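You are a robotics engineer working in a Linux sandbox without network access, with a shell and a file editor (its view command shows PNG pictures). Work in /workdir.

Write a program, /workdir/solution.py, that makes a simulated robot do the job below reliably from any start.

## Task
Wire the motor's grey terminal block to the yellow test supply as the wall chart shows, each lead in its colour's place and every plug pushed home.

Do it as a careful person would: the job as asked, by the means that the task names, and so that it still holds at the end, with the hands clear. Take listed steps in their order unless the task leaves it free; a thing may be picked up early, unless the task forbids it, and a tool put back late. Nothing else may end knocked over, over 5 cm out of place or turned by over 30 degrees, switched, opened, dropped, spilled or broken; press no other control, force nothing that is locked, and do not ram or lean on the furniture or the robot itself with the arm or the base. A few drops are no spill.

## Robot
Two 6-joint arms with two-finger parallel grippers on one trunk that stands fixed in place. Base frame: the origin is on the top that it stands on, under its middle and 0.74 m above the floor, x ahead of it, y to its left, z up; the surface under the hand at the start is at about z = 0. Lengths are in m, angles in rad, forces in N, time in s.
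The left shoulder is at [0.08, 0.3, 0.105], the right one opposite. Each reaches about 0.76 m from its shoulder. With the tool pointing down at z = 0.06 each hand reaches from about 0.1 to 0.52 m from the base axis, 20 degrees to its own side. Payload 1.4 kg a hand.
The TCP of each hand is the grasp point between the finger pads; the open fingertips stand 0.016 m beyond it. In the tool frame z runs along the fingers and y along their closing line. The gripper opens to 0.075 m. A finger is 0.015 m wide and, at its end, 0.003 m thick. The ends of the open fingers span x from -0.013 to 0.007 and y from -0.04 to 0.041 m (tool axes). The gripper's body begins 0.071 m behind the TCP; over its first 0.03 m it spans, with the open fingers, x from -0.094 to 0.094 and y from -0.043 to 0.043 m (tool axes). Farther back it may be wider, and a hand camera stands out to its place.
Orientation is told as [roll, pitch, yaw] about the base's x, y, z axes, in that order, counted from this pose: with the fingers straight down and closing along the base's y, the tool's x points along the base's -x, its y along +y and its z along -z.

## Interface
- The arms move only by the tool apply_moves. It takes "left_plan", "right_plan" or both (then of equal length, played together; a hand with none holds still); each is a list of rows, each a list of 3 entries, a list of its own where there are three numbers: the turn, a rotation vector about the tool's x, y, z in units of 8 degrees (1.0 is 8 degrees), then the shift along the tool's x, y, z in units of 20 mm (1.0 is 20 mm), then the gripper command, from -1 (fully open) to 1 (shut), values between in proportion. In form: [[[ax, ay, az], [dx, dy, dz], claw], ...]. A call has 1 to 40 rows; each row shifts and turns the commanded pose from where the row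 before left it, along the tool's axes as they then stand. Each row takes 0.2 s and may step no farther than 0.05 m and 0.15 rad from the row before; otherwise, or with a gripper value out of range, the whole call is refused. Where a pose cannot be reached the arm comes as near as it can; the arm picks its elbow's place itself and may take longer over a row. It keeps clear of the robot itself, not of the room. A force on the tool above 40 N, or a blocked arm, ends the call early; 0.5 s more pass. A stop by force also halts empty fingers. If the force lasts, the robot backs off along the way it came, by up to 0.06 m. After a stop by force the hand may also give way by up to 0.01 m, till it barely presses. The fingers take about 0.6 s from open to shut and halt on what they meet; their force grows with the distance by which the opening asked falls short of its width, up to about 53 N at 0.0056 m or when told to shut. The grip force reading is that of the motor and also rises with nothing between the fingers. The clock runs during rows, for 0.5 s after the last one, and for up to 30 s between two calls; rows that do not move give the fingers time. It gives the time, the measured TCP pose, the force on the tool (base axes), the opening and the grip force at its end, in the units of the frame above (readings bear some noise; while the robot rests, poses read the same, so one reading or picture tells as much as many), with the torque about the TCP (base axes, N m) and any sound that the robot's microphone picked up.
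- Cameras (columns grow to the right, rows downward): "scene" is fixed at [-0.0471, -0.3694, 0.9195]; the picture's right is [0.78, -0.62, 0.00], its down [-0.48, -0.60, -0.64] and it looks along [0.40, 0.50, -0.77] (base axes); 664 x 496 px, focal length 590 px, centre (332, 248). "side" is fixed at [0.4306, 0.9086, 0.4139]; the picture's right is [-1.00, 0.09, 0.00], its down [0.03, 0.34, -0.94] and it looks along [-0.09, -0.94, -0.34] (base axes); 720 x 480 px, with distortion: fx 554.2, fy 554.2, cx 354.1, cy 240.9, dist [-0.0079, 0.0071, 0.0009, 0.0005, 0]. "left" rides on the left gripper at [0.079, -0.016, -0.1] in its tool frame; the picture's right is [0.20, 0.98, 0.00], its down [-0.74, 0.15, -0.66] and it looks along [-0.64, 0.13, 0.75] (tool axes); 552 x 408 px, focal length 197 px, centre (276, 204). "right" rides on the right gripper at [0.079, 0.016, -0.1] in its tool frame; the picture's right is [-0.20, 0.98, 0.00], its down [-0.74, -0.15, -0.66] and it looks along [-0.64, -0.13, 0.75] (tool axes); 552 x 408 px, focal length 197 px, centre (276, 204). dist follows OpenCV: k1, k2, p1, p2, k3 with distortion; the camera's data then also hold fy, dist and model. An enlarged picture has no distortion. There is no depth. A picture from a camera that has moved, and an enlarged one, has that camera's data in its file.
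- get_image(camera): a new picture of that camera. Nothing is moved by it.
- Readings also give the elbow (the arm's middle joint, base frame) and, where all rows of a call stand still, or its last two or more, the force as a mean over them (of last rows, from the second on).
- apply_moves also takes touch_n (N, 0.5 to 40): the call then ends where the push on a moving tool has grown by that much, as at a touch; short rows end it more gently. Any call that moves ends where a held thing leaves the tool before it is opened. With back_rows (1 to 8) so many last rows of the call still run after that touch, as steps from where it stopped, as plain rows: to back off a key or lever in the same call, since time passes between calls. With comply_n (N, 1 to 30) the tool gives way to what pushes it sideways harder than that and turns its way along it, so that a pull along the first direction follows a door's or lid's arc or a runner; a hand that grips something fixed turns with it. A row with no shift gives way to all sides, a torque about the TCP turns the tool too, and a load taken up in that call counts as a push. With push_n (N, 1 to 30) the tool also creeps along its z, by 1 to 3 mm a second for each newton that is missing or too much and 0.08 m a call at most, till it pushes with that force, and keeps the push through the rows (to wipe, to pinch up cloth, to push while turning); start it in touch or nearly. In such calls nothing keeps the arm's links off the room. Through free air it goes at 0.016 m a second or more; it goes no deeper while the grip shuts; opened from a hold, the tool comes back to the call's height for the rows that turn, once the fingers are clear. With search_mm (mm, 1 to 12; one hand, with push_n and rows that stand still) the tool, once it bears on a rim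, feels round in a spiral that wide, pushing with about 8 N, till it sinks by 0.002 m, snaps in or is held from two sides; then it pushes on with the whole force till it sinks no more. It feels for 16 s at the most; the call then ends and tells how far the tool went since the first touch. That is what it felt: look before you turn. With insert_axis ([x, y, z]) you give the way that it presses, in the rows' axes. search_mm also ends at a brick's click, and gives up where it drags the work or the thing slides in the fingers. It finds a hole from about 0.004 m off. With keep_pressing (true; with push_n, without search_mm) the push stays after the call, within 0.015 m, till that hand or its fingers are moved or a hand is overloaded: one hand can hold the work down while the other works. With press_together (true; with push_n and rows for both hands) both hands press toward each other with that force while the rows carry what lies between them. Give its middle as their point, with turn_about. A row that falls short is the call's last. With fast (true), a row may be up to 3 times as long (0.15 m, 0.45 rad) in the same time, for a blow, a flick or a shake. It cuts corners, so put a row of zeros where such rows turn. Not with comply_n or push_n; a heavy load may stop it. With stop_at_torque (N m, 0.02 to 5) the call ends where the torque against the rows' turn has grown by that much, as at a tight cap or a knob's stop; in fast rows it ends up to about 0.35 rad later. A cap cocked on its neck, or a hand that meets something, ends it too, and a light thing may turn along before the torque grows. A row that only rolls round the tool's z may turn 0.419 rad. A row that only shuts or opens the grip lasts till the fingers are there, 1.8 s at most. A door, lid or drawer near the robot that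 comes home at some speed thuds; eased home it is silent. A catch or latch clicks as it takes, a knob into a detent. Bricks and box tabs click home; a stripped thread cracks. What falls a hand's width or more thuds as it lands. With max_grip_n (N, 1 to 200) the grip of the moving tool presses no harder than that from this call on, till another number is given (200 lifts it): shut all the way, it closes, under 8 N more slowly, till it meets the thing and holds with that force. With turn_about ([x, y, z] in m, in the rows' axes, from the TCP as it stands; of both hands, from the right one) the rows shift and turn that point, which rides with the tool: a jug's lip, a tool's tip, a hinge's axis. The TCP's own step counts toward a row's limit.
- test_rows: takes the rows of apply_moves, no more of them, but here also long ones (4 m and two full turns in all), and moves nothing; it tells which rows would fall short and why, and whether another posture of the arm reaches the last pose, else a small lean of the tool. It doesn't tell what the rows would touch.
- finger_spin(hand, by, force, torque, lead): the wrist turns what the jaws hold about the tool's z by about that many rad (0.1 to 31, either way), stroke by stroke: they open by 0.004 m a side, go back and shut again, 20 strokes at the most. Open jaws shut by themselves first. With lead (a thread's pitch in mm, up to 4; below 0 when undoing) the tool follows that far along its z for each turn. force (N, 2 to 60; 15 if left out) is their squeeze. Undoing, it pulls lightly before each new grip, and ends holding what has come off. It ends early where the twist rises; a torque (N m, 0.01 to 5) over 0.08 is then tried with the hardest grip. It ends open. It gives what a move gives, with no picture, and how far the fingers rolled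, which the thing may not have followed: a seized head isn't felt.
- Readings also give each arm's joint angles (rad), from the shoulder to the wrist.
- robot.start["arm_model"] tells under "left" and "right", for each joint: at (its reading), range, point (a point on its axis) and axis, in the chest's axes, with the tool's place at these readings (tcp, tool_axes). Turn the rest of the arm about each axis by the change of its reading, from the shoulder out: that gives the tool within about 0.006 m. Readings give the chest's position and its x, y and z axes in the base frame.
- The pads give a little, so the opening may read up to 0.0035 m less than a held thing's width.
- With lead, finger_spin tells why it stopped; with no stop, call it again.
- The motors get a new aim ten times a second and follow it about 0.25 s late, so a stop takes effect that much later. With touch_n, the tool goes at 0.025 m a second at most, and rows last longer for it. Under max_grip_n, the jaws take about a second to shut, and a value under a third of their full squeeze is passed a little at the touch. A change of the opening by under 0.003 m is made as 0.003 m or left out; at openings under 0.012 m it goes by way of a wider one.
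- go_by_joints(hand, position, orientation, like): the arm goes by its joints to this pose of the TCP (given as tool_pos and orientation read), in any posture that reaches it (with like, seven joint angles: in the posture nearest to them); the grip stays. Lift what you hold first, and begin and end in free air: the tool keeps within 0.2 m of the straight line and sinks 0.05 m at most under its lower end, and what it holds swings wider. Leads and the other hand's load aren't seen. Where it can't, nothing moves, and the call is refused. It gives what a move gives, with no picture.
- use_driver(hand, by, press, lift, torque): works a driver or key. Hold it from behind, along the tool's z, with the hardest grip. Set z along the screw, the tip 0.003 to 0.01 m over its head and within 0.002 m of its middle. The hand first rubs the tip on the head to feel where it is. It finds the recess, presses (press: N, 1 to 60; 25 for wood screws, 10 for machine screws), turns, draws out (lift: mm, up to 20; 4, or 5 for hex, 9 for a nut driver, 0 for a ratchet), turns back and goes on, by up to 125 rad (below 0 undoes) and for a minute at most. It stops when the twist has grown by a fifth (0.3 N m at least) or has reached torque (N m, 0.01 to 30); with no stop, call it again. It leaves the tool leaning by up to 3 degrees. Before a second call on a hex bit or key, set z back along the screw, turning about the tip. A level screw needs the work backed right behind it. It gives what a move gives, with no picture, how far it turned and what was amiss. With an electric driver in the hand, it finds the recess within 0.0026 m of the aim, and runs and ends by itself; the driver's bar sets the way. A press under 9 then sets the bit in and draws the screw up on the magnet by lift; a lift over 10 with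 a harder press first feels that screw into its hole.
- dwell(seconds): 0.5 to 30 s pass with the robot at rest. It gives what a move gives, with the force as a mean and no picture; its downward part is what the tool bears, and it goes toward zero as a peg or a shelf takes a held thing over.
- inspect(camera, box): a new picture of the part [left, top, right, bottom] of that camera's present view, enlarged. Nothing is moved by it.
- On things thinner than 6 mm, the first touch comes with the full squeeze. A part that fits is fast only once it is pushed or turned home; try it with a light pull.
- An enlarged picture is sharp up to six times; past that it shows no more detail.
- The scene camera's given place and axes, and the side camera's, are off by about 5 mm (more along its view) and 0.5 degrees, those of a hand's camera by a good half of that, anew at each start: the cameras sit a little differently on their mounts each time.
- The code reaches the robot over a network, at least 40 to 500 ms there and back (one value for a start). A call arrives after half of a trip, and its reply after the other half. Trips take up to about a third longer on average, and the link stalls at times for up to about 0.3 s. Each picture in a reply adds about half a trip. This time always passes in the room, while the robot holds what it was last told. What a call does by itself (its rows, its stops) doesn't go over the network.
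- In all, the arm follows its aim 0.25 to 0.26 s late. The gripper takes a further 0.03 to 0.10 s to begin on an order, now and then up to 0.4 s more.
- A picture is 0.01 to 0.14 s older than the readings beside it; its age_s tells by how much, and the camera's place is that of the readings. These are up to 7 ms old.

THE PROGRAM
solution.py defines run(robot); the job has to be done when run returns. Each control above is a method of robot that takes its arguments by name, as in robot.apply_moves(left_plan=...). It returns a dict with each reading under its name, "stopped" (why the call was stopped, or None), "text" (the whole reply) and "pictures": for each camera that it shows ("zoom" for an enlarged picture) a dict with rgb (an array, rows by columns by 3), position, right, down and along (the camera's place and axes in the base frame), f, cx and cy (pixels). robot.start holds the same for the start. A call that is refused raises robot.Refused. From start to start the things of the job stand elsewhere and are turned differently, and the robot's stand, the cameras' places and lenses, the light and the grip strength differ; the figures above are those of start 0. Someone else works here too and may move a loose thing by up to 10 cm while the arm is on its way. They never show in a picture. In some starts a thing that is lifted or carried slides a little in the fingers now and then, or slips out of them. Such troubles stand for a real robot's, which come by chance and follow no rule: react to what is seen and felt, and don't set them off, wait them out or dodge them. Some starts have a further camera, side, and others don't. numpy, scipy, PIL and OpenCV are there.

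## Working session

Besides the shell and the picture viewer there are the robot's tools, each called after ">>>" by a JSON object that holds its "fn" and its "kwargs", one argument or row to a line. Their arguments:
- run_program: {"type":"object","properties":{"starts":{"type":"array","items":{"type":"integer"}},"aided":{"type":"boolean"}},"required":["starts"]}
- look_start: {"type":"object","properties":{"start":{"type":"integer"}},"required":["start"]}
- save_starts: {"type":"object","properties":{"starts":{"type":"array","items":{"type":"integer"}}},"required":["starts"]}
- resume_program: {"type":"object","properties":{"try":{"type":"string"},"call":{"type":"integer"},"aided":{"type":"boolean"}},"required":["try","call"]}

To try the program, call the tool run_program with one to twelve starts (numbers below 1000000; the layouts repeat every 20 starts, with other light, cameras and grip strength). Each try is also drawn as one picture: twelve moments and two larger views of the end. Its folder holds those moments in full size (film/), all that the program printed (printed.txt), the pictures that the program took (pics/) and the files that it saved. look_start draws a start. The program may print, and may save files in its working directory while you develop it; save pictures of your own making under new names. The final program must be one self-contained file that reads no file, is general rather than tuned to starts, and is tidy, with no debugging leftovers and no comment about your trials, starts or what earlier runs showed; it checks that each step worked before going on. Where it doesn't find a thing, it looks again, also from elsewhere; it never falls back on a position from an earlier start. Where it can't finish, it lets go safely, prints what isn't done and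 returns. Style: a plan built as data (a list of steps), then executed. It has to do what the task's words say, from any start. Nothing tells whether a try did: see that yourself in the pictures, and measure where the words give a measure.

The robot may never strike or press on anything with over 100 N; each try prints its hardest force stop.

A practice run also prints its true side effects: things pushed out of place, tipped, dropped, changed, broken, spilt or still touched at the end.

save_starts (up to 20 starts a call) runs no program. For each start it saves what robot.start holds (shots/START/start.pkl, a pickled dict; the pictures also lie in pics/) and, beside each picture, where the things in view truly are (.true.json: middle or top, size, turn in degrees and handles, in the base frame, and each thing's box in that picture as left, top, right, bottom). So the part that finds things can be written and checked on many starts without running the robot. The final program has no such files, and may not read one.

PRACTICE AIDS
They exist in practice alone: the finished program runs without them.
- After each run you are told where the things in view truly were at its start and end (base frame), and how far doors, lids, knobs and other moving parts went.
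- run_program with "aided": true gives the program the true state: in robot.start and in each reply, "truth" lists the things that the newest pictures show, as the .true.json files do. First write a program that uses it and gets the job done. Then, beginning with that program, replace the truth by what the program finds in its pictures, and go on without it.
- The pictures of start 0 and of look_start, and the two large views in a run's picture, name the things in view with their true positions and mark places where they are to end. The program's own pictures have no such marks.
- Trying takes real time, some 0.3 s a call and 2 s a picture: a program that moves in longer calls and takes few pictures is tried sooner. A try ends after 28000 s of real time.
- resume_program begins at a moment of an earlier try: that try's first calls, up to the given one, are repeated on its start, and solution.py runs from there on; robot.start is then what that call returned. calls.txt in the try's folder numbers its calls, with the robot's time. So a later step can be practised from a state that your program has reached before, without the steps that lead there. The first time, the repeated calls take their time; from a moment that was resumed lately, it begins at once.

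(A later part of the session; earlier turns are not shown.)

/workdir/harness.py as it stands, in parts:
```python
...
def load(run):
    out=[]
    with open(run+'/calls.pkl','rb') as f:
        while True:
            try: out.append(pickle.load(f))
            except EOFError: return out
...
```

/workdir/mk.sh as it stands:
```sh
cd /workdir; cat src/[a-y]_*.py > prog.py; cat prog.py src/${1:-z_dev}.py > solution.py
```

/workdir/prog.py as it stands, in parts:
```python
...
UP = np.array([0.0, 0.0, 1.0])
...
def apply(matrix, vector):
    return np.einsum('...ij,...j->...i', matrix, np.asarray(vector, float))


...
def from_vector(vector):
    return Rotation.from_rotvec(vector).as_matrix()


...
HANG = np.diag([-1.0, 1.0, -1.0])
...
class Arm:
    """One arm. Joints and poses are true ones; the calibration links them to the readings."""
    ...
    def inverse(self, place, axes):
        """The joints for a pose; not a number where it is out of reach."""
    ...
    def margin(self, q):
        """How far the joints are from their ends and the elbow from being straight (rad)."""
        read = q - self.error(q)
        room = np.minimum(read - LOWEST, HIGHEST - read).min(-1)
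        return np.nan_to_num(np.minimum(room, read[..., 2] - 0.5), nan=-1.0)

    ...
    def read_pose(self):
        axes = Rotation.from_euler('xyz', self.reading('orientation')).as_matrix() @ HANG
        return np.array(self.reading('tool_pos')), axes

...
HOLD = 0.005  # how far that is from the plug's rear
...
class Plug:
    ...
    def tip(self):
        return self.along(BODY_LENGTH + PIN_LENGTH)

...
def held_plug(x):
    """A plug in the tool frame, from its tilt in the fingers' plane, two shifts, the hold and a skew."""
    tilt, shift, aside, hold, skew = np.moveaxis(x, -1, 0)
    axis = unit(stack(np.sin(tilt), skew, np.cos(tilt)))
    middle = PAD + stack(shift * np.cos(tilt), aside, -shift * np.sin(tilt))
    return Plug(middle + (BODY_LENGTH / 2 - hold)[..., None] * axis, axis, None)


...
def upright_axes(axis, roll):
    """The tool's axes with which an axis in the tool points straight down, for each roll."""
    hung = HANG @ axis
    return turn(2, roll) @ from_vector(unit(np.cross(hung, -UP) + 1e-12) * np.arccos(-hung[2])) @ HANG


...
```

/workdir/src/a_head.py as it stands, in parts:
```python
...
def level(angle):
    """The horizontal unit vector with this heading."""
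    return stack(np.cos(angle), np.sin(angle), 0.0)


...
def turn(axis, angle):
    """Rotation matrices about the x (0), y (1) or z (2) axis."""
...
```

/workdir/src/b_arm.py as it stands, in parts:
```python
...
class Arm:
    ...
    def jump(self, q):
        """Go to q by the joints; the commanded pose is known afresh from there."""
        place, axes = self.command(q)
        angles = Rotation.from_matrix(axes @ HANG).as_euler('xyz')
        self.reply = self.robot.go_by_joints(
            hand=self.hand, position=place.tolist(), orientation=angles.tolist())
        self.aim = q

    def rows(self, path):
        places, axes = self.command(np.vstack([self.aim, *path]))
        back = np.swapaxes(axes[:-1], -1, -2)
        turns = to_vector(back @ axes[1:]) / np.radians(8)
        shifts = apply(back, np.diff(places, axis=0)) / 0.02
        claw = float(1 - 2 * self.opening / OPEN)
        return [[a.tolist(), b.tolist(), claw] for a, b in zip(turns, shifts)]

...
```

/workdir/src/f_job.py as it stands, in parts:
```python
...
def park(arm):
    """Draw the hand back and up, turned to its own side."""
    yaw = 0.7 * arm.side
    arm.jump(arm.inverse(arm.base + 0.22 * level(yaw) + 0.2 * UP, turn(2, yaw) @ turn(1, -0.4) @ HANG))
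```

```bash
cd /workdir; cat > cmd.py <<'E'
"""measured minus commanded joints (mrad): python3 cmd.py run lo hi"""
import sys,harness,numpy as np
from prog import *
class R: start=None
def series(run):
    c=harness.load(run); arm=Arm(R,'left'); P=A=None
    for k,(n,kw,r) in enumerate(c):
        if n=='go_by_joints' and kw['hand']=='left':
            P=np.array(kw['position']); A=Rotation.from_euler('xyz',kw['orientation']).as_matrix()@HANG
        if n=='apply_moves':
            for a,d,g in kw.get('left_plan',[]):
                P=P+A@np.array(d)*0.02; A=A@from_vector(np.array(a)*np.radians(8))
        if P is not None and 'left_tool_pos' in r:
            arm.reply=r; p,a=arm.read_pose(); q=arm.inverse(p,a); qc=arm.inverse(P,A)
            yield k,n,kw,r,p,P,q,qc
if __name__=='__main__':
    for k,n,kw,r,p,P,q,qc in series(sys.argv[1]):
        if int(sys.argv[2])<=k<=int(sys.argv[3]): print(k,len(kw.get('left_plan',[])),'p',(p*1e3).round(1),'dp',((p-P)*1e3).round(1),'q',q.round(2),'dq',((q-qc)*1e3).round().astype(int),'F',np.array(r['left_ft_force']))
E
python3 cmd.py runs/018_start21 500 645 | cut -c1-190
```

```text
500 1 p [413.6 226.5 116.1] dp [ 1.3 -0.1 -0.3] q [-0.23  0.32  1.47  1.3   0.3   1.45] dq [ 1  1  0 -5  0  1] F [-1.7  0.2 -1.3]
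501 1 p [413.5 226.4 116.2] dp [-0.1 -0.1  0.1] q [-0.23  0.31  1.48  1.3   0.3   1.44] dq [ 0 -2  3 -3  0 -2] F [-1.9  0.7 -0.9]
503 1 p [414.  227.5 116.5] dp [ 0.  -0.9  0.2] q [-0.23  0.31  1.47  1.3   0.31  1.44] dq [ 0  0 -1  1 -5  2] F [ 1.3 -0.7 -0.2]
504 1 p [414.  227.3 116.4] dp [-0.  -0.2 -0.1] q [-0.23  0.32  1.47  1.3   0.31  1.44] dq [-1  2 -2  2  1  0] F [-1.3  0.7 -0.9]
506 1 p [413.8 226.8 116.3] dp [-0.2 -0.5 -0.1] q [-0.23  0.31  1.47  1.3   0.31  1.44] dq [-1 -2  3 -3  0  1] F [-0.8 -0.3 -0.4]
507 5 p [413.9 226.1 107.6] dp [-0.1 -1.2  7.4] q [-0.23  0.34  1.47  1.3   0.31  1.44] dq [ -3 -22   1  -1  -1   1] F [-2.4 -0.1  2. ]
509 3 p [413.7 226.1 107.2] dp [ 7.4  0.3 17.5] q [-0.23  0.34  1.47  1.3   0.31  1.45] dq [  1 -33 -26  -1  10   1] F [0.7 0.1 7.4]
510 3 p [413.3 226.  106.8] dp [12.3  0.2 28.4] q [-0.23  0.34  1.48  1.3   0.3   1.44] dq [  1 -56 -40  -4  15  -1] F [ 1.8 -0.7 13.4]
511 2 p [413.  225.5 106.6] dp [15.4 -0.3 34.9] q [-0.23  0.34  1.48  1.3   0.3   1.45] dq [  0 -69 -50  -4  19   1] F [ 1.2  0.3 16.5]
512 2 p [413.1 225.8 106.6] dp [15.5 -0.  35.1] q [-0.23  0.34  1.48  1.3   0.3   1.45] dq [  0 -69 -51  -3  19   0] F [-0.2 -0.6 15.5]
513 5 p [413.6 226.3 107.6] dp [ 4.4  0.4 12.3] q [-0.23  0.34  1.47  1.3   0.31  1.44] dq [  1 -21 -21   4   5  -2] F [-0.6 -0.1  4.9]
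514 3 p [413.8 226.4 108.1] dp [-0.1  0.3  0.5] q [-0.23  0.34  1.47  1.3   0.31  1.44] dq [ 1 -1 -1  1  0 -2] F [-0.2 -0.1 -1.1]
515 1 p [413.9 226.4 108.3] dp [0.1 0.  0.2] q [-0.23  0.34  1.47  1.3   0.31  1.44] dq [ 0  0 -1  1  0  0] F [-1.7  0.6 -1.7]
516 4 p [413.8 226.3 113.2] dp [ 0.2 -0.1 -5.4] q [-0.23  0.33  1.47  1.3   0.31  1.44] dq [ 0 17 -2  2 -1  1] F [ 3.8 -1.2  1.5]
518 1 p [413.9 227.6 114.1] dp [-0.5 -1.1  0.8] q [-0.23  0.32  1.47  1.31  0.31  1.44] dq [ 1 -2  0  1 -9  0] F [-2.9  0.8 -1.2]
519 1 p [414.3 228.2 114.4] dp [-0.  -1.2  0.2] q [-0.23  0.32  1.47  1.31  0.31  1.44] dq [  2   0  -1   0 -11   0] F [-0.1 -0.9 -0.1]
520 1 p [414.3 227.6 114.4] dp [-0.  -0.6  0. ] q [-0.23  0.32  1.47  1.31  0.31  1.45] dq [-2  1 -1  1  0  2] F [-0.9 -0.1 -0.1]
522 1 p [414.3 227.3 114.4] dp [-0.  -0.3  0. ] q [-0.23  0.32  1.47  1.31  0.31  1.45] dq [-1  0  0  0  0  1] F [ 0.5  0.  -0.5]
523 5 p [414.3 227.8 103.8] dp [0.  0.2 4.6] q [-0.23  0.35  1.47  1.31  0.32  1.45] dq [ -1 -14   1  -1   4  -1] F [-1.5  1.7  0.5]
525 3 p [413.6 228.  100.9] dp [ 6.2  0.9 14.9] q [-0.23  0.36  1.47  1.3   0.32  1.44] dq [  0 -28 -21   0  13  -1] F [-1.4  0.8  5.1]
526 3 p [413.9 227.8  94.4] dp [11.6  1.  22.1] q [-0.23  0.37  1.49  1.28  0.32  1.45] dq [  0 -45 -30  -9  20   0] F [ 2.1 -1.  10.1]
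527 3 p [413.7 227.6  88.7] dp [15.2  0.8 29.2] q [-0.23  0.37  1.51  1.26  0.31  1.45] dq [  1 -58 -42  -5  23  -1] F [ 2.  -0.5 13.7]
528 3 p [413.3 227.   88. ] dp [19.5  0.3 42.5] q [-0.23  0.37  1.52  1.26  0.31  1.45] dq [  0 -80 -67  13  28  -2] F [ 1.2  0.9 21.3]
529 3 p [411.9 227.4  86.3] dp [23.1  0.7 49.5] q [-0.23  0.36  1.53  1.25  0.31  1.45] dq [   0 -100  -72   11   34   -3] F [-0.6  0.3 23.3]
530 3 p [411.5 227.4  84.3] dp [26.8  0.6 55.1] q [-0.23  0.37  1.53  1.25  0.31  1.45] dq [   0 -108  -88   19   38   -2] F [-0.3  1.4 25.1]
531 3 p [411.  227.6  82.5] dp [30.7  0.7 61. ] q [-0.23  0.37  1.53  1.25  0.31  1.44] dq [   1 -121  -97   21   43   -4] F [-0.8 -0.4 28. ]
532 2 p [410.7 227.5  82.2] dp [33.5  0.4 66.2] q [-0.23  0.36  1.54  1.24  0.31  1.45] dq [   0 -137 -100   20   48   -1] F [ 0.1  0.5 31.9]
533 2 p [410.5 227.1  82. ] dp [36.1 -0.1 70. ] q [-0.23  0.36  1.55  1.24  0.31  1.45] dq [  -2 -146 -105   20   51   -2] F [ 0.6  2.2 32.9]
534 7 p [413.  227.7  88.3] dp [14.1  0.8 39. ] q [-0.23  0.35  1.54  1.24  0.31  1.44] dq [  1 -77 -55  19  20  -2] F [-0.2  0.9 17.2]
535 5 p [413.6 228.4  89.6] dp [ 4.4  1.2 14.7] q [-0.23  0.35  1.53  1.24  0.32  1.44] dq [  2 -35 -11  -2   9  -2] F [-1.1  1.   4.8]
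536 3 p [413.7 227.6  90. ] dp [-1.2  0.   0.4] q [-0.23  0.35  1.53  1.24  0.32  1.44] dq [-1 -9 11 -7  0 -1] F [ 0.6  1.1 -1. ]
537 2 p [413.7 227.9  90.2] dp [-3.8  0.1 -6.7] q [-0.23  0.35  1.53  1.25  0.32  1.45] dq [ 0  4 20 -6 -4  1] F [-1.6  0.6 -4.7]
538 2 p [413.7 227.8  90. ] dp [-1.2  0.2 -0.2] q [-0.23  0.35  1.53  1.25  0.32  1.44] dq [ 0 -9 13 -8  0 -1] F [-1.9  0.7 -1.7]
539 1 p [413.8 228.1  90.1] dp [0.1 0.3 0.1] q [-0.23  0.35  1.53  1.25  0.32  1.45] dq [ 1  0 -1  1  0  1] F [ 0.  -0.2 -0.4]
540 2 p [413.7 228.2  90.2] dp [-0.   0.4  0.2] q [-0.23  0.35  1.53  1.25  0.32  1.45] dq [1 0 0 1 0 1] F [-0.7  1.3  0.9]
541 4 p [414.1 227.7 129.6] dp [-0.  -0.3 -0.6] q [-0.23  0.35  1.37  1.4   0.32  1.44] dq [-1 -1  4 -4  0 -2] F [-1.1  1.3 -1.3]
542 2 p [414.6 228.1 129.6] dp [ 0.5  0.1 -0.6] q [-0.23  0.35  1.37  1.4   0.32  1.44] dq [ 0 -1  4 -6  1 -1] F [-1.4  0.3 -0.4]
543 15 p [106.5 475.7 142.9] dp [1.5 4.8 3. ] q [ 1.08 -0.29  2.01  1.43  0.01 -1.16] dq [ -4  11 -19  -4  11  12] F [0.8 0.8 2. ]
546 17 p [211.1 388.8 197.2] dp [-3.4  0.5 -1.4] q [ 0.89 -0.62  2.01  1.37 -0.14  1.06] dq [  8  12  -8  18   8 -13] F [-0.8  0.3  0.9]
549 16 p [229.9 344.8 139.1] dp [-0.5 -0.9 -1.4] q [ 0.27 -0.19  1.94  1.4  -0.01  0.  ] dq [  6  -4   9  -6 -10   7] F [-1.5  1.1 -0.6]
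552 13 p [304.5 366.6 192.5] dp [-4.5 -0.6 -6.6] q [ 0.05 -0.35  1.9   1.2   0.09 -1.19] dq [ 1 11  7 17 -3 13] F [ 0.3  0.8 -0.1]
555 9 p [280.9 172.7 197.9] dp [-2.2  1.4 -1.6] q [-0.53 -0.25  1.76  1.2   0.01 -0.  ] dq [-5 -7 11  0  9  3] F [-0.2  0.5 -0.7]
558 13 p [352.6  10.8 201.4] dp [-2.2  6.1  0.5] q [-0.66  0.23  1.34  1.16 -0.05  1.27] dq [ 6 -8  2 20  4 -8] F [-0.1  2.2 -0.7]
561 9 p [153.1 144.4 202. ] dp [ 4.8 -1.1  3.4] q [-0.68 -0.63  2.01  1.34 -0.14  1.08] dq [  7   0 -10 -11   8  10] F [ 1.4 -0.7  1.4]
564 21 p [267.9 -56.6 201.8] dp [-1.1  4.8  0.8] q [-1.16  0.23  1.34  1.16  0.04 -1.28] dq [  7  -9   3  14 -11   8] F [-0.3  3.9 -1.2]
567 5 p [ 169.8 -100.7  203.6] dp [1.5 2.5 2.6] q [-1.42  0.23  1.32  1.16  0.04 -1.29] dq [  7  -1 -12  17  -7   2] F [0.3 0.5 0.2]
570 2 p [ 169.8 -100.8  203.7] dp [1.5 2.4 2.7] q [-1.42  0.23  1.32  1.16  0.05 -1.29] dq [  7  -2 -10  14  -6   3] F [-0.2  1.4 -1.6]
571 13 p [255.3 220.5  90.7] dp [-0.3 -1.9  2.2] q [-0.91 -0.19  2.27  1.06  0.48 -0.8 ] dq [ -2   5 -17  18 -11 -10] F [ 0.1 -1.1  0.8]
573 5 p [297.6 183.4  89.2] dp [-0.9  0.5  1.3] q [-0.73  0.33  1.71  1.43  0.22 -1.01] dq [ -4 -16  13 -10   7   9] F [-2.8  1.5 -2. ]
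575 9 p [295.  253.1 118.1] dp [-1.3  0.1  0.9] q [-0.14 -0.1   1.93  1.35 -0.34 -1.61] dq [-7  5 -8 12  9 12] F [ 2.1 -0.3  0.8]
577 2 p [295.5 253.2 118. ] dp [-0.8  0.2  0.8] q [-0.14 -0.1   1.93  1.35 -0.34 -1.61] dq [-5  5 -8  9  8 13] F [ 2.2 -1.2  1.9]
578 13 p [274.9 264.2  91.9] dp [-1.   0.2  5. ] q [-0.18 -0.02  1.98  1.19 -0.01 -0.14] dq [  7 -10 -11  18 -11  -6] F [-0.5 -0.3  1.7]
579 4 p [276.  263.9  51.8] dp [-0.  -0.1  4.9] q [-0.19  0.01  2.11  1.02 -0.01 -0.14] dq [  6 -12 -10  16 -10  -6] F [ 0.5 -0.1  1.2]
581 8 p [274.9 263.5  43.7] dp [ 0.2 -0.   0.8] q [-0.2   0.03  2.13  1.   -0.   -0.14] dq [ 1  3 -5  6  0  4] F [-0.5  0.1  0. ]
582 1 p [274.8 263.7  43.7] dp [-0.1  0.2  0. ] q [-0.2   0.03  2.13  1.    0.   -0.15] dq [ 0  1 -1  2  0  0] F [-0.4  0.5  0.2]
583 5 p [274.  263.4  22.9] dp [ 0.9 -0.4  4.5] q [-0.2   0.06  2.18  0.92  0.   -0.14] dq [ -2  -9 -11  15   1   2] F [0. 0. 1.]
584 1 p [275.1 263.3  22.9] dp [-3.3  0.8  0.9] q [-0.2   0.06  2.18  0.91 -0.   -0.14] dq [ 2 -1  0 15 -2 -2] F [ 1.1 -0.8 -0.7]
585 1 p [274.6 263.4  23. ] dp [-0.5  0.1  0.1] q [-0.2   0.06  2.18  0.91  0.   -0.14] dq [-1  1 -1  3  1  1] F [0.4 0.3 0.2]
586 4 p [274.9 264.   15.6] dp [1.8 0.3 8.2] q [-0.19  0.08  2.2   0.88 -0.   -0.15] dq [  3 -18 -19  28   0  -1] F [ 0.1 -0.3  5.9]
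587 2 p [274.2 262.8  15.5] dp [ 1.1 -0.9  8.1] q [-0.2   0.07  2.2   0.88 -0.   -0.14] dq [  0 -19 -17  28  -4   3] F [-1.2  0.3  3.8]
588 5 p [274.1 262.8  95.9] dp [-0.1 -0.5 -4.5] q [-0.2  -0.01  1.95  1.23 -0.   -0.14] dq [-2 14  6 -8  0  0] F [-0.1  0.2 -1.7]
589 17 p [269.6 282.7 108.5] dp [2.9 2.7 1.3] q [ 0.49  0.01  2.12  1.33 -0.52  0.97] dq [ -2  -3 -15  -5   8 -13] F [0.  0.6 0.9]
590 5 p [266.8 280.9  50.1] dp [-0.   0.8  2.8] q [ 0.49  0.11  2.27  1.09 -0.52  0.97] dq [ -2  -8 -10  13   7  -9] F [-0.4  0.6  1.4]
591 2 p [266.2 280.5  49.9] dp [-0.6  0.4  2.6] q [ 0.49  0.11  2.27  1.09 -0.52  0.97] dq [-2 -6 -9 14  7 -9] F [-0.6  0.3  1.4]
592 2 p [266.1 280.5  49.9] dp [-0.7  0.4  2.6] q [ 0.49  0.11  2.27  1.09 -0.52  0.97] dq [-2 -7 -8 14  7 -9] F [ 0.2 -0.1  0.8]
593 3 p [265.4 287.6  46.9] dp [-2.1 -2.   1.5] q [ 0.53  0.14  2.27  1.09 -0.52  0.95] dq [ -5 -11   6   6   2   3] F [-1.6 -1.9 -0.4]
594 4 p [265.3 288.7  54.3] dp [-3.3 -6.2  1.4] q [ 0.41 -0.04  2.27  1.09 -0.33  1.14] dq [  3  15   2  21 -35  -7] F [ 1.   0.  -0.4]
595 5 p [265.1 293.5  59.1] dp [ -5.9 -10.4  -1. ] q [ 0.22 -0.18  2.26  1.09 -0.05  1.34] dq [ -1  14   5  23 -52  -6] F [-1.  -1.1 -1.3]
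596 4 p [266.5 303.7  60.3] dp [-6.9 -8.4 -4.9] q [ 0.06 -0.22  2.26  1.1   0.2   1.49] dq [  4  16   8  14 -51 -15] F [-0.7 -0.4 -1.7]
597 3 p [269.7 308.5  64.9] dp [-4.4 -6.4 -4.1] q [-0.06 -0.22  2.24  1.13  0.38  1.63] dq [ 10   6   6   3 -51 -22] F [-1.2 -0.4 -1.4]
598 3 p [269.5 311.2  65.5] dp [-3.  -6.2 -3.4] q [-0.19 -0.18  2.23  1.19  0.55  1.79] dq [  8  -5   7  -6 -50 -16] F [-1.2 -1.6 -1.2]
599 2 p [270.  311.6  64.7] dp [ 0.2 -6.3 -2.5] q [-0.19 -0.16  2.23  1.19  0.55  1.79] dq [  7  -3   2 -12 -45 -13] F [-1.7 -0.4 -1.4]
600 2 p [269.7 311.9  64.6] dp [ 2.9 -6.1 -1.5] q [-0.19 -0.16  2.23  1.19  0.55  1.79] dq [  5  -2  -3 -17 -40  -8] F [-1.6  0.  -1. ]
601 1 p [270.4 311.8  64.4] dp [ 0.7 -0.1 -0.2] q [-0.19 -0.16  2.23  1.19  0.55  1.79] dq [ 2  0  0 -4 -2 -1] F [ 0.  -1.5 -1.1]
602 2 p [270.3 311.9  64.4] dp [ 0.6  0.  -0.2] q [-0.19 -0.16  2.23  1.19  0.55  1.79] dq [ 3  0  0 -3 -3 -1] F [-0.3 -1.1  0.1]
603 1 p [270.  300.9  68.7] dp [-0.2  3.7 -0.8] q [-0.24 -0.15  2.2   1.23  0.55  1.85] dq [ 13  -7   9 -12   7 -17] F [-1.2  1.9 -1.3]
604 2 p [270.2 302.4 103.6] dp [ 0.9  1.5 -4.1] q [-0.23 -0.16  2.07  1.38  0.55  1.84] dq [  8  12   7 -13   1  -6] F [-1.8  0.6 -2.4]
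606 26 p [347.2 -39.7 128.7] dp [0.5 7.7 2. ] q [-0.83  0.49  1.2   1.11 -0.27 -0.68] dq [ 10 -12   7  16   7   8] F [-1.7  3.  -1.8]
607 5 p [417.4 -47.3 116.2] dp [0.8 0.6 3.4] q [-0.73  0.77  0.8   1.24 -0.31 -0.79] dq [ 0 -4 -6  3  6  5] F [-5.2  3.1 -3.6]
608 8 p [418.5 -46.8 111.1] dp [ 1.9  1.1 -1.7] q [-0.73  0.79  0.78  1.26 -0.32 -0.8 ] dq [  5  18 -26  18  -3  -3] F [-4.8  2.6 -2.8]
611 8 p [416.4 -44.7 108.8] dp [ 0.5  0.2 -4.2] q [-0.72  0.74  0.88  1.19 -0.32 -0.8 ] dq [ 2 11 -4  2 -1  2] F [ 5.6 -3.6  2.3]
614 1 p [415.2 -45.4 108.7] dp [-0.   0.5 -0.3] q [-0.73  0.74  0.88  1.19 -0.32 -0.8 ] dq [0 0 1 1 3 0] F [ 3.1 -2.3  0.5]
615 1 p [416.8 -43.8 109.5] dp [0.6 0.6 1. ] q [-0.72  0.75  0.87  1.2  -0.32 -0.8 ] dq [  3   6 -14  11  -3  -1] F [-4.1  2.3 -2.2]
616 1 p [415.9 -44.8 110. ] dp [-1.5  2.7 -0.4] q [-0.72  0.75  0.87  1.2  -0.33 -0.8 ] dq [ 0 -2  2 11  6  1] F [-4.5  2.  -1.1]
617 1 p [415.8 -44.2 111.5] dp [-0.1  0.6  1.5] q [-0.72  0.75  0.86  1.21 -0.32 -0.8 ] dq [ 1  0 -7  7  1 -1] F [-0.6  0.   0.6]
618 5 p [415.6 -44.8  99.2] dp [-0.1 -0.1  6.7] q [-0.72  0.77  0.86  1.21 -0.32 -0.8 ] dq [ -1  -8 -11   9   2   1] F [-2.9  1.3 -0.7]
621 1 p [418.4 -45.5 100.8] dp [-0.8 -0.5  1.4] q [-0.72  0.78  0.85  1.21 -0.32 -0.8 ] dq [ 0  2 -9  8 -6  0] F [ 2.4 -2.8  2.1]
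622 1 p [416.9 -43.5 101.2] dp [ 1.  -0.2  1. ] q [-0.72  0.78  0.85  1.22 -0.32 -0.8 ] dq [ 2  0 -2 -2 -2  0] F [ 2.1 -1.8  0.7]
623 1 p [418.2 -46.  106.1] dp [ 0.6 -0.3  4.4] q [-0.72  0.78  0.82  1.23 -0.32 -0.8 ] dq [  0   5 -26  18   1  -2] F [-5.4  4.1 -3.6]
624 1 p [417.  -43.6 109. ] dp [ 0.2 -0.9  3.7] q [-0.72  0.78  0.8   1.25 -0.32 -0.8 ] dq [  1   3 -18  11  -5  -2] F [-2.1  0.1 -1.6]
625 1 p [420.  -46.5 113.1] dp [ 0.3 -0.5  3.4] q [-0.72  0.79  0.77  1.26 -0.32 -0.8 ] dq [ -1   8 -28  19   1   3] F [ 0.8 -1.1 -0.2]
626 1 p [417.1 -44.  115.4] dp [ 0.5 -0.5  3.2] q [-0.72  0.8   0.75  1.29 -0.32 -0.8 ] dq [  0   8 -26  17  -2  -1] F [-1.4  0.8  0.1]
627 1 p [420.5 -46.7 119.9] dp [-0.3  0.5  3.6] q [-0.72  0.81  0.71  1.3  -0.32 -0.8 ] dq [  0  12 -37  29   1   1] F [-5.7  4.3 -4. ]
628 1 p [417.8 -44.2 121.8] dp [ 0.9 -0.6  2.8] q [-0.72  0.81  0.7   1.33 -0.32 -0.8 ] dq [  1   2 -15   6  -1   0] F [ 0.6  0.1 -0.5]
629 1 p [418.4 -44.5 123.9] dp [-0.8  0.9  1.8] q [-0.72  0.82  0.67  1.34 -0.32 -0.8 ] dq [  0   7 -22  20   0  -2] F [-2.1  1.4 -1.2]
630 1 p [419.  -45.2 127.6] dp [1.5 0.3 3.5] q [-0.72  0.83  0.64  1.36 -0.32 -0.8 ] dq [  0  10 -32  18   6   1] F [-3.7  2.7 -2.9]
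631 1 p [418.9 -44.7 127.8] dp [-0.1  0.5  0.2] q [-0.72  0.83  0.64  1.36 -0.32 -0.8 ] dq [ 1  2 -5  6 -1 -2] F [-2.7  2.  -1.9]
633 1 p [418.8 -44.7 131.2] dp [0.8 1.  3.2] q [-0.72  0.84  0.61  1.38 -0.33 -0.8 ] dq [  1   6 -25  17   6   0] F [-3.4  1.6 -2.3]
634 1 p [418.8 -44.1 133.1] dp [2.3 0.3 2.1] q [-0.72  0.83  0.61  1.38 -0.33 -0.8 ] dq [ 1 -4 -1 -6  7  0] F [-2.4  1.4 -1.7]
635 1 p [419.1 -45.1 136.9] dp [1.6 0.4 3.5] q [-0.72  0.85  0.58  1.4  -0.33 -0.8 ] dq [  0  10 -34  18   8   0] F [ 4.4 -4.1  1.8]
636 1 p [417.1 -44.1 140.1] dp [ 0.1 -0.8  3.7] q [-0.72  0.86  0.54  1.43 -0.33 -0.8 ] dq [ -1  12 -38  21   0   1] F [-5.4  3.8 -2.9]
637 1 p [421.8 -46.4 143.5] dp [-0.5  0.6  2.4] q [-0.72  0.86  0.52  1.42 -0.33 -0.8 ] dq [  3   4 -17  13  -8  -1] F [ 2.5 -1.4  0.8]
638 1 p [417.  -43.2 144.4] dp [1.  0.3 1.9] q [-0.72  0.86  0.52  1.45 -0.33 -0.8 ] dq [ 0 -2 -4 -1  6  2] F [ 1.4 -0.7  0.7]
639 1 p [418.2 -44.3 147. ] dp [-0.5  0.3  2.2] q [-0.72  0.88  0.47  1.47 -0.33 -0.8 ] dq [  0  22 -51  34   0  -2] F [-5.5  4.2 -3. ]
640 1 p [417.2 -43.2 148.5] dp [ 0.8 -0.5  2. ] q [-0.72  0.88  0.47  1.48 -0.33 -0.8 ] dq [ 0 -4  0 -5  1  1] F [ 0.9 -0.7  0.2]
641 1 p [417. -43. 153.] dp [-0.2  0.2  4.5] q [-0.72  0.88  0.44  1.5  -0.33 -0.8 ] dq [  0   7 -31  18   0   1] F [-4.6  4.5 -3.2]
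643 1 p [415.1 -41.7 151. ] dp [ 0.7  1.3 -1.9] q [-0.72  0.88  0.45  1.5  -0.34 -0.8 ] dq [ 0 -2 11 -5  7 -1] F [ 3.3 -1.7 -0.8]
644 1 p [416.8 -43.7 154.3] dp [0.2 1.6 2.4] q [-0.71  0.9   0.39  1.52 -0.34 -0.8 ] dq [  1  24 -58  37   5  -1] F [ 2.4 -3.2  1.6]
645 1 p [415.8 -42.4 151.7] dp [ 0.8 -0.2 -2.1] q [-0.71  0.89  0.42  1.51 -0.34 -0.8 ] dq [  0 -12  33 -21   1   0] F [-2.   1.5 -1.7]
```

```bash
cd /workdir; python3 - <<'E'
from cmd import *
E
mv cmd.py cmdq.py; python3 - <<'E'
from cmdq import *
for k,n,kw,r,p,P,q,qc in series('runs/018_start21'):
    if 607<=k<=641: 
        j=np.array(r['left_joint angles']); j=np.array([-j[0],j[1],j[3],j[4],j[5]-np.pi/2,j[6]])
        print(k,'cmd',(qc*1e3).round().astype(int),'read',(j*1e3).round().astype(int),'d',((j-qc)*1e3).round().astype(int),'mine-read',((q-j)*1e3).round().astype(int),'M',r['left_moment'])
E
```

```text
607 cmd [-730  774  805 1240 -314 -799] read [-730  770  798 1243 -309 -794] d [ 0 -4 -7  3  6  5] mine-read [0 0 0 0 0 0] M [0.05, -0.06, 0.07]
608 cmd [-730  774  805 1240 -314 -799] read [-724  791  782 1255 -318 -801] d [  6  17 -23  15  -3  -2] mine-read [-1  0 -3  2  1 -1] M [0.0, -0.04, 0.02]
611 cmd [-726  731  882 1189 -315 -800] read [-724  742  878 1192 -316 -798] d [ 2 11 -4  3 -1  2] mine-read [-1  0  0  0  0  0] M [0.01, 0.06, -0.02]
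614 cmd [-725  742  878 1192 -326 -798] read [-726  744  876 1194 -323 -798] d [-1  2 -2  2  3  0] mine-read [ 1 -3  4 -2  0  0] M [0.08, 0.04, -0.04]
615 cmd [-725  741  880 1192 -314 -798] read [-723  745  867 1203 -318 -798] d [  2   4 -13  11  -3   0] mine-read [ 0  2 -1  0  1 -1] M [0.0, -0.05, 0.07]
616 cmd [-723  747  866 1190 -331 -799] read [-723  745  867 1201 -327 -798] d [ 0 -2  1 11  4  1] mine-read [1 0 0 0 2 1] M [0.04, 0.02, -0.01]
617 cmd [-722  745  867 1201 -325 -797] read [-723  745  860 1210 -325 -799] d [-1  0 -7  9  0 -2] mine-read [ 1  0  1 -1  0  1] M [-0.01, 0.05, 0.04]
618 cmd [-722  782  867 1202 -325 -797] read [-723  775  853 1213 -325 -798] d [ -1  -7 -14  11   0  -1] mine-read [ 0 -1  3 -2  1  2] M [-0.02, 0.02, 0.01]
621 cmd [-723  774  856 1200 -311 -796] read [-723  777  846 1208 -316 -796] d [  0   3 -10   8  -5   0] mine-read [ 0 -1  2  0 -1  0] M [0.04, 0.07, -0.02]
622 cmd [-723  776  848 1222 -317 -796] read [-723  777  843 1222 -318 -798] d [ 0  1 -5  0 -1 -2] mine-read [ 2 -2  2 -2 -1  2] M [0.01, -0.04, -0.01]
623 cmd [-721  775  845 1211 -326 -796] read [-721  780  822 1227 -325 -798] d [  0   5 -23  16   1  -2] mine-read [ 0  0 -3  2  0  0] M [-0.02, -0.07, 0.0]
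624 cmd [-721  780  819 1243 -316 -798] read [-721  780  806 1250 -321 -799] d [  0   0 -13   7  -5  -1] mine-read [ 0  3 -5  4  0 -1] M [-0.1, -0.05, 0.03]
625 cmd [-721  783  801 1239 -321 -800] read [-721  791  771 1258 -321 -798] d [  0   8 -30  19   0   2] mine-read [0 0 2 0 1 2] M [0.05, 0.06, 0.0]
626 cmd [-721  791  773 1277 -320 -796] read [-721  801  744 1295 -321 -798] d [  0  10 -29  18  -1  -2] mine-read [ 0 -2  3 -2 -1  0] M [-0.02, -0.03, 0.02]
627 cmd [-721  799  747 1273 -322 -798] read [-721  810  710 1300 -321 -799] d [  0  11 -37  27   1  -1] mine-read [0 1 0 2 0 2] M [-0.04, -0.01, 0.0]
628 cmd [-721  811  710 1322 -321 -797] read [-721  813  696 1328 -321 -799] d [  0   2 -14   6   0  -2] mine-read [ 1  0 -1  0 -1  1] M [0.02, 0.01, 0.02]
629 cmd [-720  813  695 1320 -322 -798] read [-719  817  682 1335 -323 -799] d [  1   4 -13  15  -1  -1] mine-read [-1  4 -9  6  1  0] M [0.01, -0.02, 0.03]
630 cmd [-720  821  673 1341 -330 -799] read [-719  833  637 1361 -325 -799] d [  1  12 -36  20   5   0] mine-read [-1 -3  4 -2  1  1] M [0.0, -0.06, 0.0]
631 cmd [-720  830  641 1359 -323 -798] read [-719  833  637 1365 -323 -799] d [ 1  3 -4  6  1 -1] mine-read [ 0 -1 -1 -1 -2 -1] M [-0.06, -0.03, 0.0]
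633 cmd [-719  832  636 1364 -333 -800] read [-717  838  614 1379 -327 -799] d [  2   6 -22  15   6   1] mine-read [-1  1 -3  2  0 -1] M [-0.03, -0.06, 0.0]
634 cmd [-718  839  611 1389 -334 -800] read [-717  838  606 1386 -327 -799] d [ 1 -1 -5 -3  8  1] mine-read [ 0 -3  4 -3  0 -1] M [0.01, -0.04, 0.01]
635 cmd [-717  835  610 1383 -338 -800] read [-716  841  583 1396 -332 -799] d [  1   6 -27  13   7   1] mine-read [-1  4 -7  5  1 -1] M [0.06, 0.03, 0.03]
636 cmd [-717  845  576 1413 -331 -800] read [-719  855  543 1431 -330 -799] d [ -2  10 -33  18   1   1] mine-read [ 1  3 -5  3  0  0] M [-0.08, -0.05, -0.06]
637 cmd [-718  858  538 1410 -323 -799] read [-716  862  522 1424 -330 -799] d [  2   4 -16  14  -7   0] mine-read [ 1 -1  0 -1 -1 -1] M [0.0, 0.04, 0.03]
638 cmd [-715  861  522 1449 -341 -800] read [-716  862  511 1452 -335 -799] d [ -1   1 -11   3   6   1] mine-read [ 1 -3  7 -3  0  0] M [0.0, -0.03, 0.03]
639 cmd [-715  859  518 1440 -335 -799] read [-716  873  483 1463 -334 -799] d [ -1  14 -35  23   1   0] mine-read [  0   8 -17  11  -1  -1] M [-0.05, -0.07, 0.02]
640 cmd [-716  881  466 1484 -335 -800] read [-716  873  475 1475 -335 -799] d [ 0 -8  9 -9  0  1] mine-read [ 0  4 -8  4  2  0] M [0.0, -0.01, 0.03]
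641 cmd [-716  877  467 1479 -333 -799] read [-716  883  438 1496 -334 -799] d [  0   6 -29  17  -1   0] mine-read [ 0  1 -3  1  1  1] M [-0.06, -0.05, -0.02]
```

```bash
cd /workdir; python3 - <<'E'
from prog import *
np.set_printoptions(precision=2,suppress=True,linewidth=170)
class R: start=None
arm=Arm(R,'left')
for name,s in (('FR1',[.418,-.053,.04]),('B2_1',[.418,-.011,.04]),('FR0',[.368,-.101,.04]),('L2',[.42,.62,.055])):
  s=np.array(s)
  for al in (10,16,24,32,40):
    held=held_plug(np.array([np.radians(al),0,0,HOLD,0]))
    rolls=np.radians(np.arange(-120,121,20))
    axes=upright_axes(held.axis,rolls)
    q=arm.inverse(s+0.01*UP-apply(axes,held.tip()),axes)
    print(name,al,'q3',np.where(arm.margin(q)>0.04,q[:,2],0))
print(np.arange(-120,121,20))
E
python3 fits.py runs/018_start25 pics 103 107; cp v/a.png v/b.png; python3 fits.py runs/018_start25 pics 139 145
```

```text
FR1 10 q3 [0. 0. 0. 0. 0. 0. 0. 0. 0. 0. 0. 0. 0.]
FR1 16 q3 [0. 0. 0. 0. 0. 0. 0. 0. 0. 0. 0. 0. 0.]
FR1 24 q3 [0.   0.59 0.84 0.95 0.98 0.92 0.75 0.   0.   0.   0.   0.   0.  ]
FR1 32 q3 [0.   0.88 1.14 1.26 1.29 1.22 1.04 0.68 0.   0.   0.   0.   0.  ]
FR1 40 q3 [0.   1.08 1.37 1.51 1.53 1.46 1.26 0.88 0.   0.   0.   0.   0.  ]
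B2_1 10 q3 [0. 0. 0. 0. 0. 0. 0. 0. 0. 0. 0. 0. 0.]
B2_1 16 q3 [0.   0.7  0.8  0.86 0.88 0.86 0.8  0.69 0.   0.   0.   0.   0.  ]
B2_1 24 q3 [0.   0.92 1.09 1.18 1.21 1.18 1.08 0.9  0.   0.   0.   0.   0.  ]
B2_1 32 q3 [0.   1.09 1.31 1.43 1.47 1.42 1.29 1.06 0.   0.   0.   0.   0.  ]
B2_1 40 q3 [0.   1.23 1.5  1.64 1.69 1.63 1.48 1.2  0.   0.   0.   0.   0.  ]
FR0 10 q3 [0. 0. 0. 0. 0. 0. 0. 0. 0. 0. 0. 0. 0.]
FR0 16 q3 [0. 0. 0. 0. 0. 0. 0. 0. 0. 0. 0. 0. 0.]
FR0 24 q3 [0.   0.67 0.87 0.94 0.93 0.83 0.59 0.   0.   0.   0.   0.   0.  ]
FR0 32 q3 [0.   0.98 1.18 1.26 1.25 1.14 0.9  0.   0.   0.   0.   0.   0.  ]
FR0 40 q3 [0.75 1.2  1.42 1.51 1.5  1.38 1.11 0.   0.   0.   0.   0.   0.  ]
L2 10 q3 [0. 0. 0. 0. 0. 0. 0. 0. 0. 0. 0. 0. 0.]
L2 16 q3 [0.   0.   0.   0.   0.   0.   0.   0.64 0.68 0.65 0.56 0.   0.  ]
L2 24 q3 [0.   0.   0.   0.   0.   0.7  0.92 1.04 1.08 1.05 0.95 0.74 0.  ]
L2 32 q3 [0.   0.   0.   0.   0.   0.9  1.17 1.31 1.37 1.33 1.2  0.96 0.  ]
L2 40 q3 [0.   0.   0.   0.   0.   1.06 1.37 1.54 1.6  1.56 1.41 1.13 0.  ]
[-120 -100  -80  -60  -40  -20    0   20   40   60   80  100  120]
```

View /workdir/v/a.png

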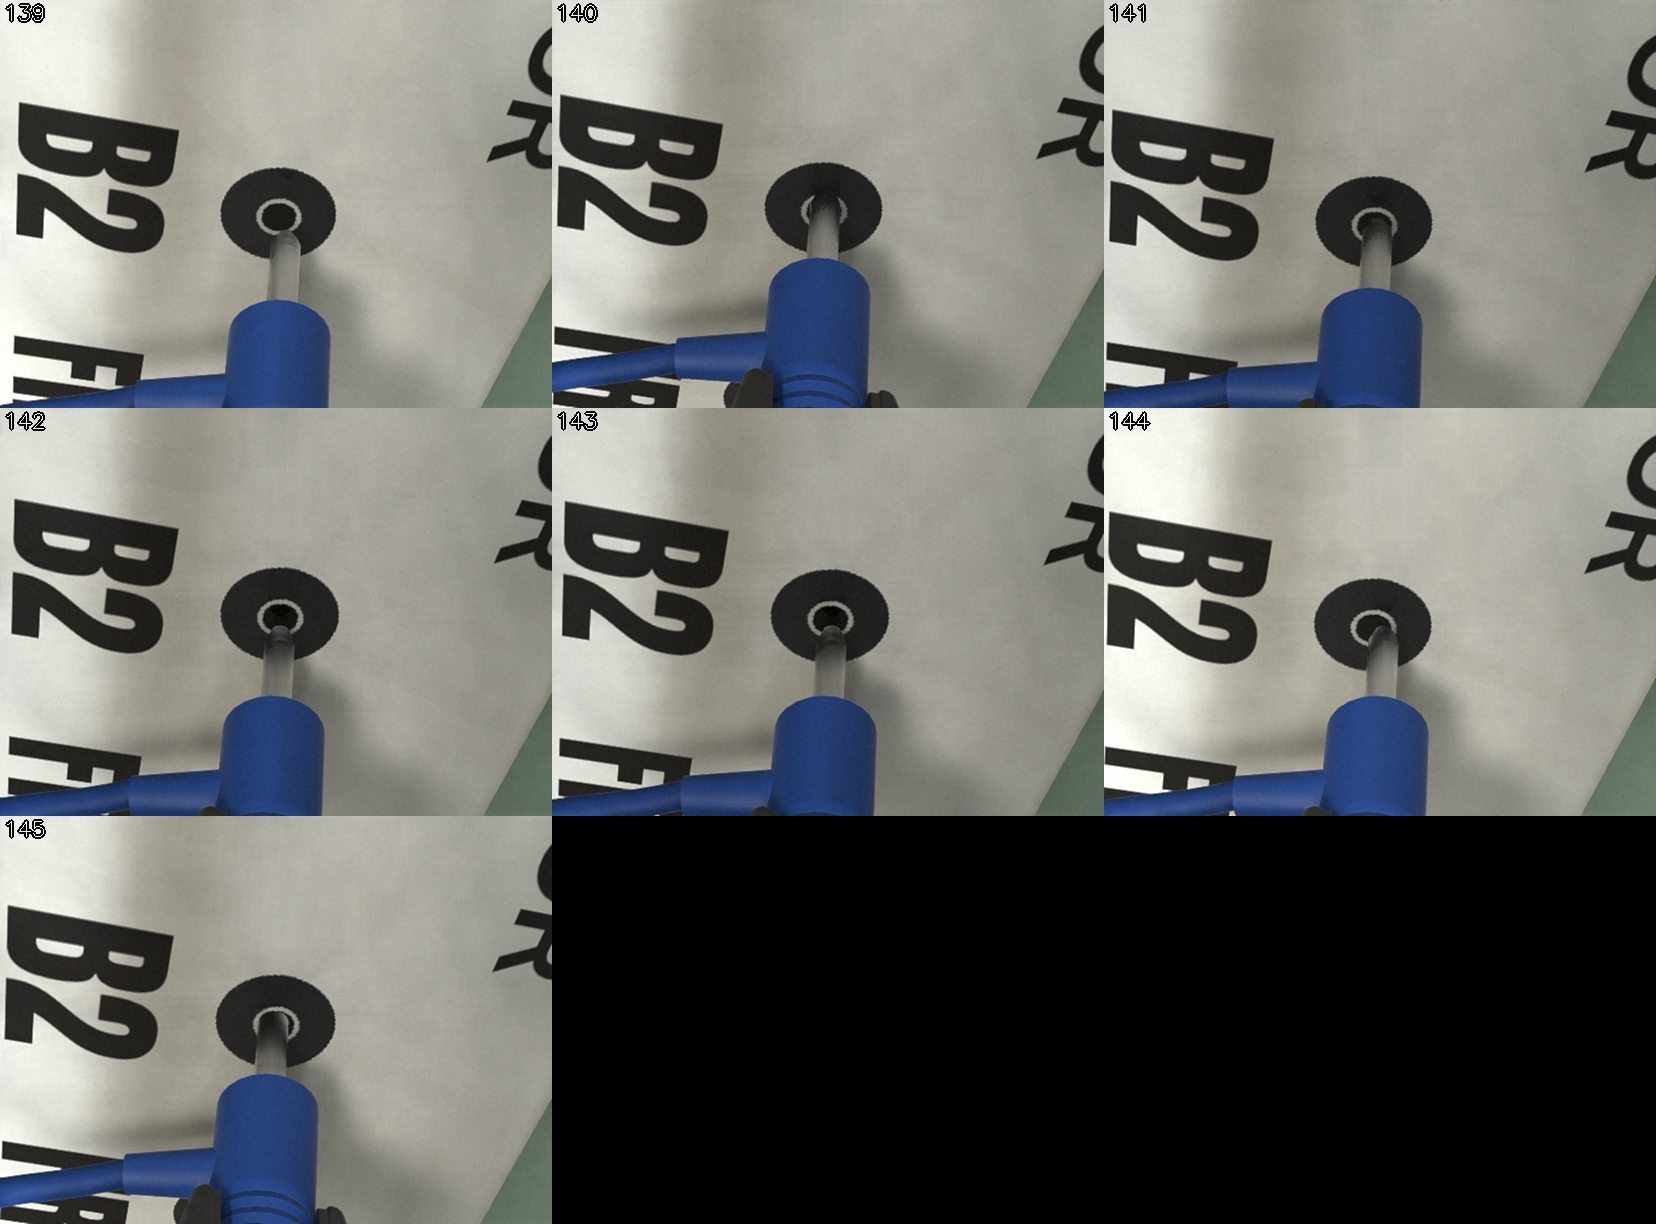

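```bash
cd /workdir; cat > src/z_self.py <<'E'
import pickle
def run(robot):
    park(Arm(robot,'right'))
    arm=Arm(robot,'left'); rng=np.random.default_rng(1); out=[]
    for yaw0,n in ((0,450),(-1.4,450)):
        q0=arm.inverse(arm.base+0.25*level(yaw0)+0.15*UP,turn(2,yaw0)@HANG); arm.errors=np.zeros(10); arm.jump(q0)
        for k in range(n):
            for _ in range(100):
                yaw=yaw0+rng.uniform(-.5,.5)
                ax=turn(2,yaw)@turn(1,rng.uniform(-.8,.9))@turn(0,rng.normal()*.35)@turn(2,rng.uniform(-1.95,1.95))@HANG
                z=rng.uniform(.01,.08) if rng.random()<.5 else rng.uniform(.08,.25)
                if yaw0==0: P=np.array([arm.base+r*level(yaw)+z*UP for r in np.linspace(.3,.02,36)])
                else:
                    r=rng.uniform(.15,.45); P=np.array([arm.base+r*level(a)+z*UP for a in np.linspace(-.9,-2.3,36)])
                    ax=np.array([turn(2,a-yaw)@ax for a in np.linspace(-.9,-2.3,36)])
                A=np.broadcast_to(ax,(36,3,3))
                q=arm.inverse(P,A); ok=np.cumprod(arm.margin(q)>.03).astype(bool)
                if ok.sum()>8: break
            q=q[ok]; pre=np.linspace(q0,q[0],5)[1:-1]; path=np.vstack([pre,q])
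            try:
                r=robot.test_rows(left_plan=arm.rows(path)); out.append((path,r['text']))
            except robot.Refused as e: out.append((path,'REFUSED '+str(e)))
        pickle.dump(out,open('self.pkl','wb'))
E
bash mk.sh z_self
```

```text
(no output)
```

>>> {"fn": "run_program", "kwargs": {
  "starts": [1]
}}

```text
start 1: the program ran to its end; ended at 191 s after 903 calls; force stops 0; side effects: none; picture: runs/019_start1/film.png
truly, at the start (base frame, m): black lead middle [0.232, 0.179, 0.006]; black plug middle [0.174, 0.316, 0.007], turned -43.0 degrees; black plug middle [0.173, 0.21, 0.007], turned -87.0 degrees; green lead middle [0.261, 0.178, 0.008]; green plug middle [0.233, 0.381, 0.007], turned -46.0 degrees; green plug middle [0.237, -0.008, 0.006], turned -13.0 degrees; brown lead middle [0.123, -0.04, 0.005]; brown plug middle [0.056, 0.163, 0.006], turned -88.0 degrees; brown plug middle [0.195, -0.179, 0.008], turned -81.0 degrees; blue lead middle [0.273, -0.057, 0.008]; blue plug middle [0.152, -0.03, 0.006], turned 135.0 degrees; blue plug middle [0.401, -0.195, 0.007], turned 179.0 degrees; inlet filter middle [0.415, -0.25, 0.014], turned -90.0 degrees; valve diaphragm middle [0.35, -0.275, 0.007], turned 90.0 degrees; valve plunger middle [0.337, -0.21, 0.019], turned 90.0 degrees; valve diaphragm middle [0.29, -0.275, 0.007], turned 90.0 degrees
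truly, at the end (base frame, m): black lead middle [0.232, 0.179, 0.006]; black plug middle [0.174, 0.316, 0.007], turned -43.0 degrees; black plug middle [0.173, 0.21, 0.007], turned -87.0 degrees; green lead middle [0.261, 0.178, 0.008]; green plug middle [0.233, 0.381, 0.007], turned -46.0 degrees; green plug middle [0.237, -0.008, 0.006], turned -13.0 degrees; brown lead middle [0.123, -0.04, 0.005]; brown plug middle [0.056, 0.163, 0.006], turned -88.0 degrees; brown plug middle [0.195, -0.179, 0.008], turned -81.0 degrees; blue lead middle [0.273, -0.057, 0.008]; blue plug middle [0.152, -0.03, 0.006], turned 135.0 degrees; blue plug middle [0.401, -0.195, 0.007], turned 179.0 degrees; valve diaphragm middle [0.23, -0.275, 0.007], turned 90.0 degrees; valve diaphragm middle [0.29, -0.275, 0.007], turned 90.0 degrees; valve diaphragm middle [0.35, -0.275, 0.007], turned 90.0 degrees; valve plunger middle [0.253, -0.21, 0.019], turned 90.0 degrees
```

```bash
cd /workdir; python3 - <<'E'
import pickle,re,collections
d=pickle.load(open('runs/019_start1/self.pkl','rb'))
for k in (0,1,2,3,450,451,452): print(len(d[k][0]),d[k][1][:700],'\n')
print(collections.Counter(re.sub(r'[\d.]+','#',t)[:60] for p,t in d).most_common(12))
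E
```

```text
18 every row is in reach 

35 left hand would fall short: row 26, 27, 28, 29, 30, 31, 32, 33, 34, 35 (row 26: the arm would meet the robot's body; short by 0.005 m and 0.0 rad; no clear posture reaches the last pose from here) 

19 every row is in reach 

21 every row is in reach 

39 left hand would fall short: row 25, 26, 27, 28, 29, 30, 31, 32, 33, 34, 35, 36, 37, 38, 39 (row 25: the arm would meet the robot's body; short by 0.01 m and 0.035 rad; another posture of the arm reaches the last pose) 

39 left hand would fall short: row 20, 21, 22, 23, 24, 25, 26, 27, 28, 29, 30, 31, 32, 33, 34, 35, 36, 37, 38, 39 (row 20: the arm would meet the robot's body; short by 0.005 m and 0.035 rad; another posture of the arm reaches the last pose) 

39 every row is in reach 

[('left hand would fall short: row #, #, #, #, #, #, #, #, #, #', 612), ('every row is in reach', 155), ('left hand would fall short: row #, #, #, #, #, #, #, #, # (r', 24), ('left hand would fall short: row #, #, #, #, #, #, #, # (row ', 21), ('left hand would fall short: row #, #, #, #, #, # (row #: the', 18), ('left hand would fall short: row #, #, #, #, # (row #: the ar', 18), ('left hand would fall short: row #, #, #, #, #, #, # (row #: ', 17), ('left hand would fall short: row #, # (row #: the arm would m', 15), ('left hand would fall short: row #, #, # (row #: the arm woul', 10), ('left hand would fall short: row # (row #: the arm would meet', 5), ('left hand would fall short: row #, #, #, # (row #: the arm w', 5)]
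```

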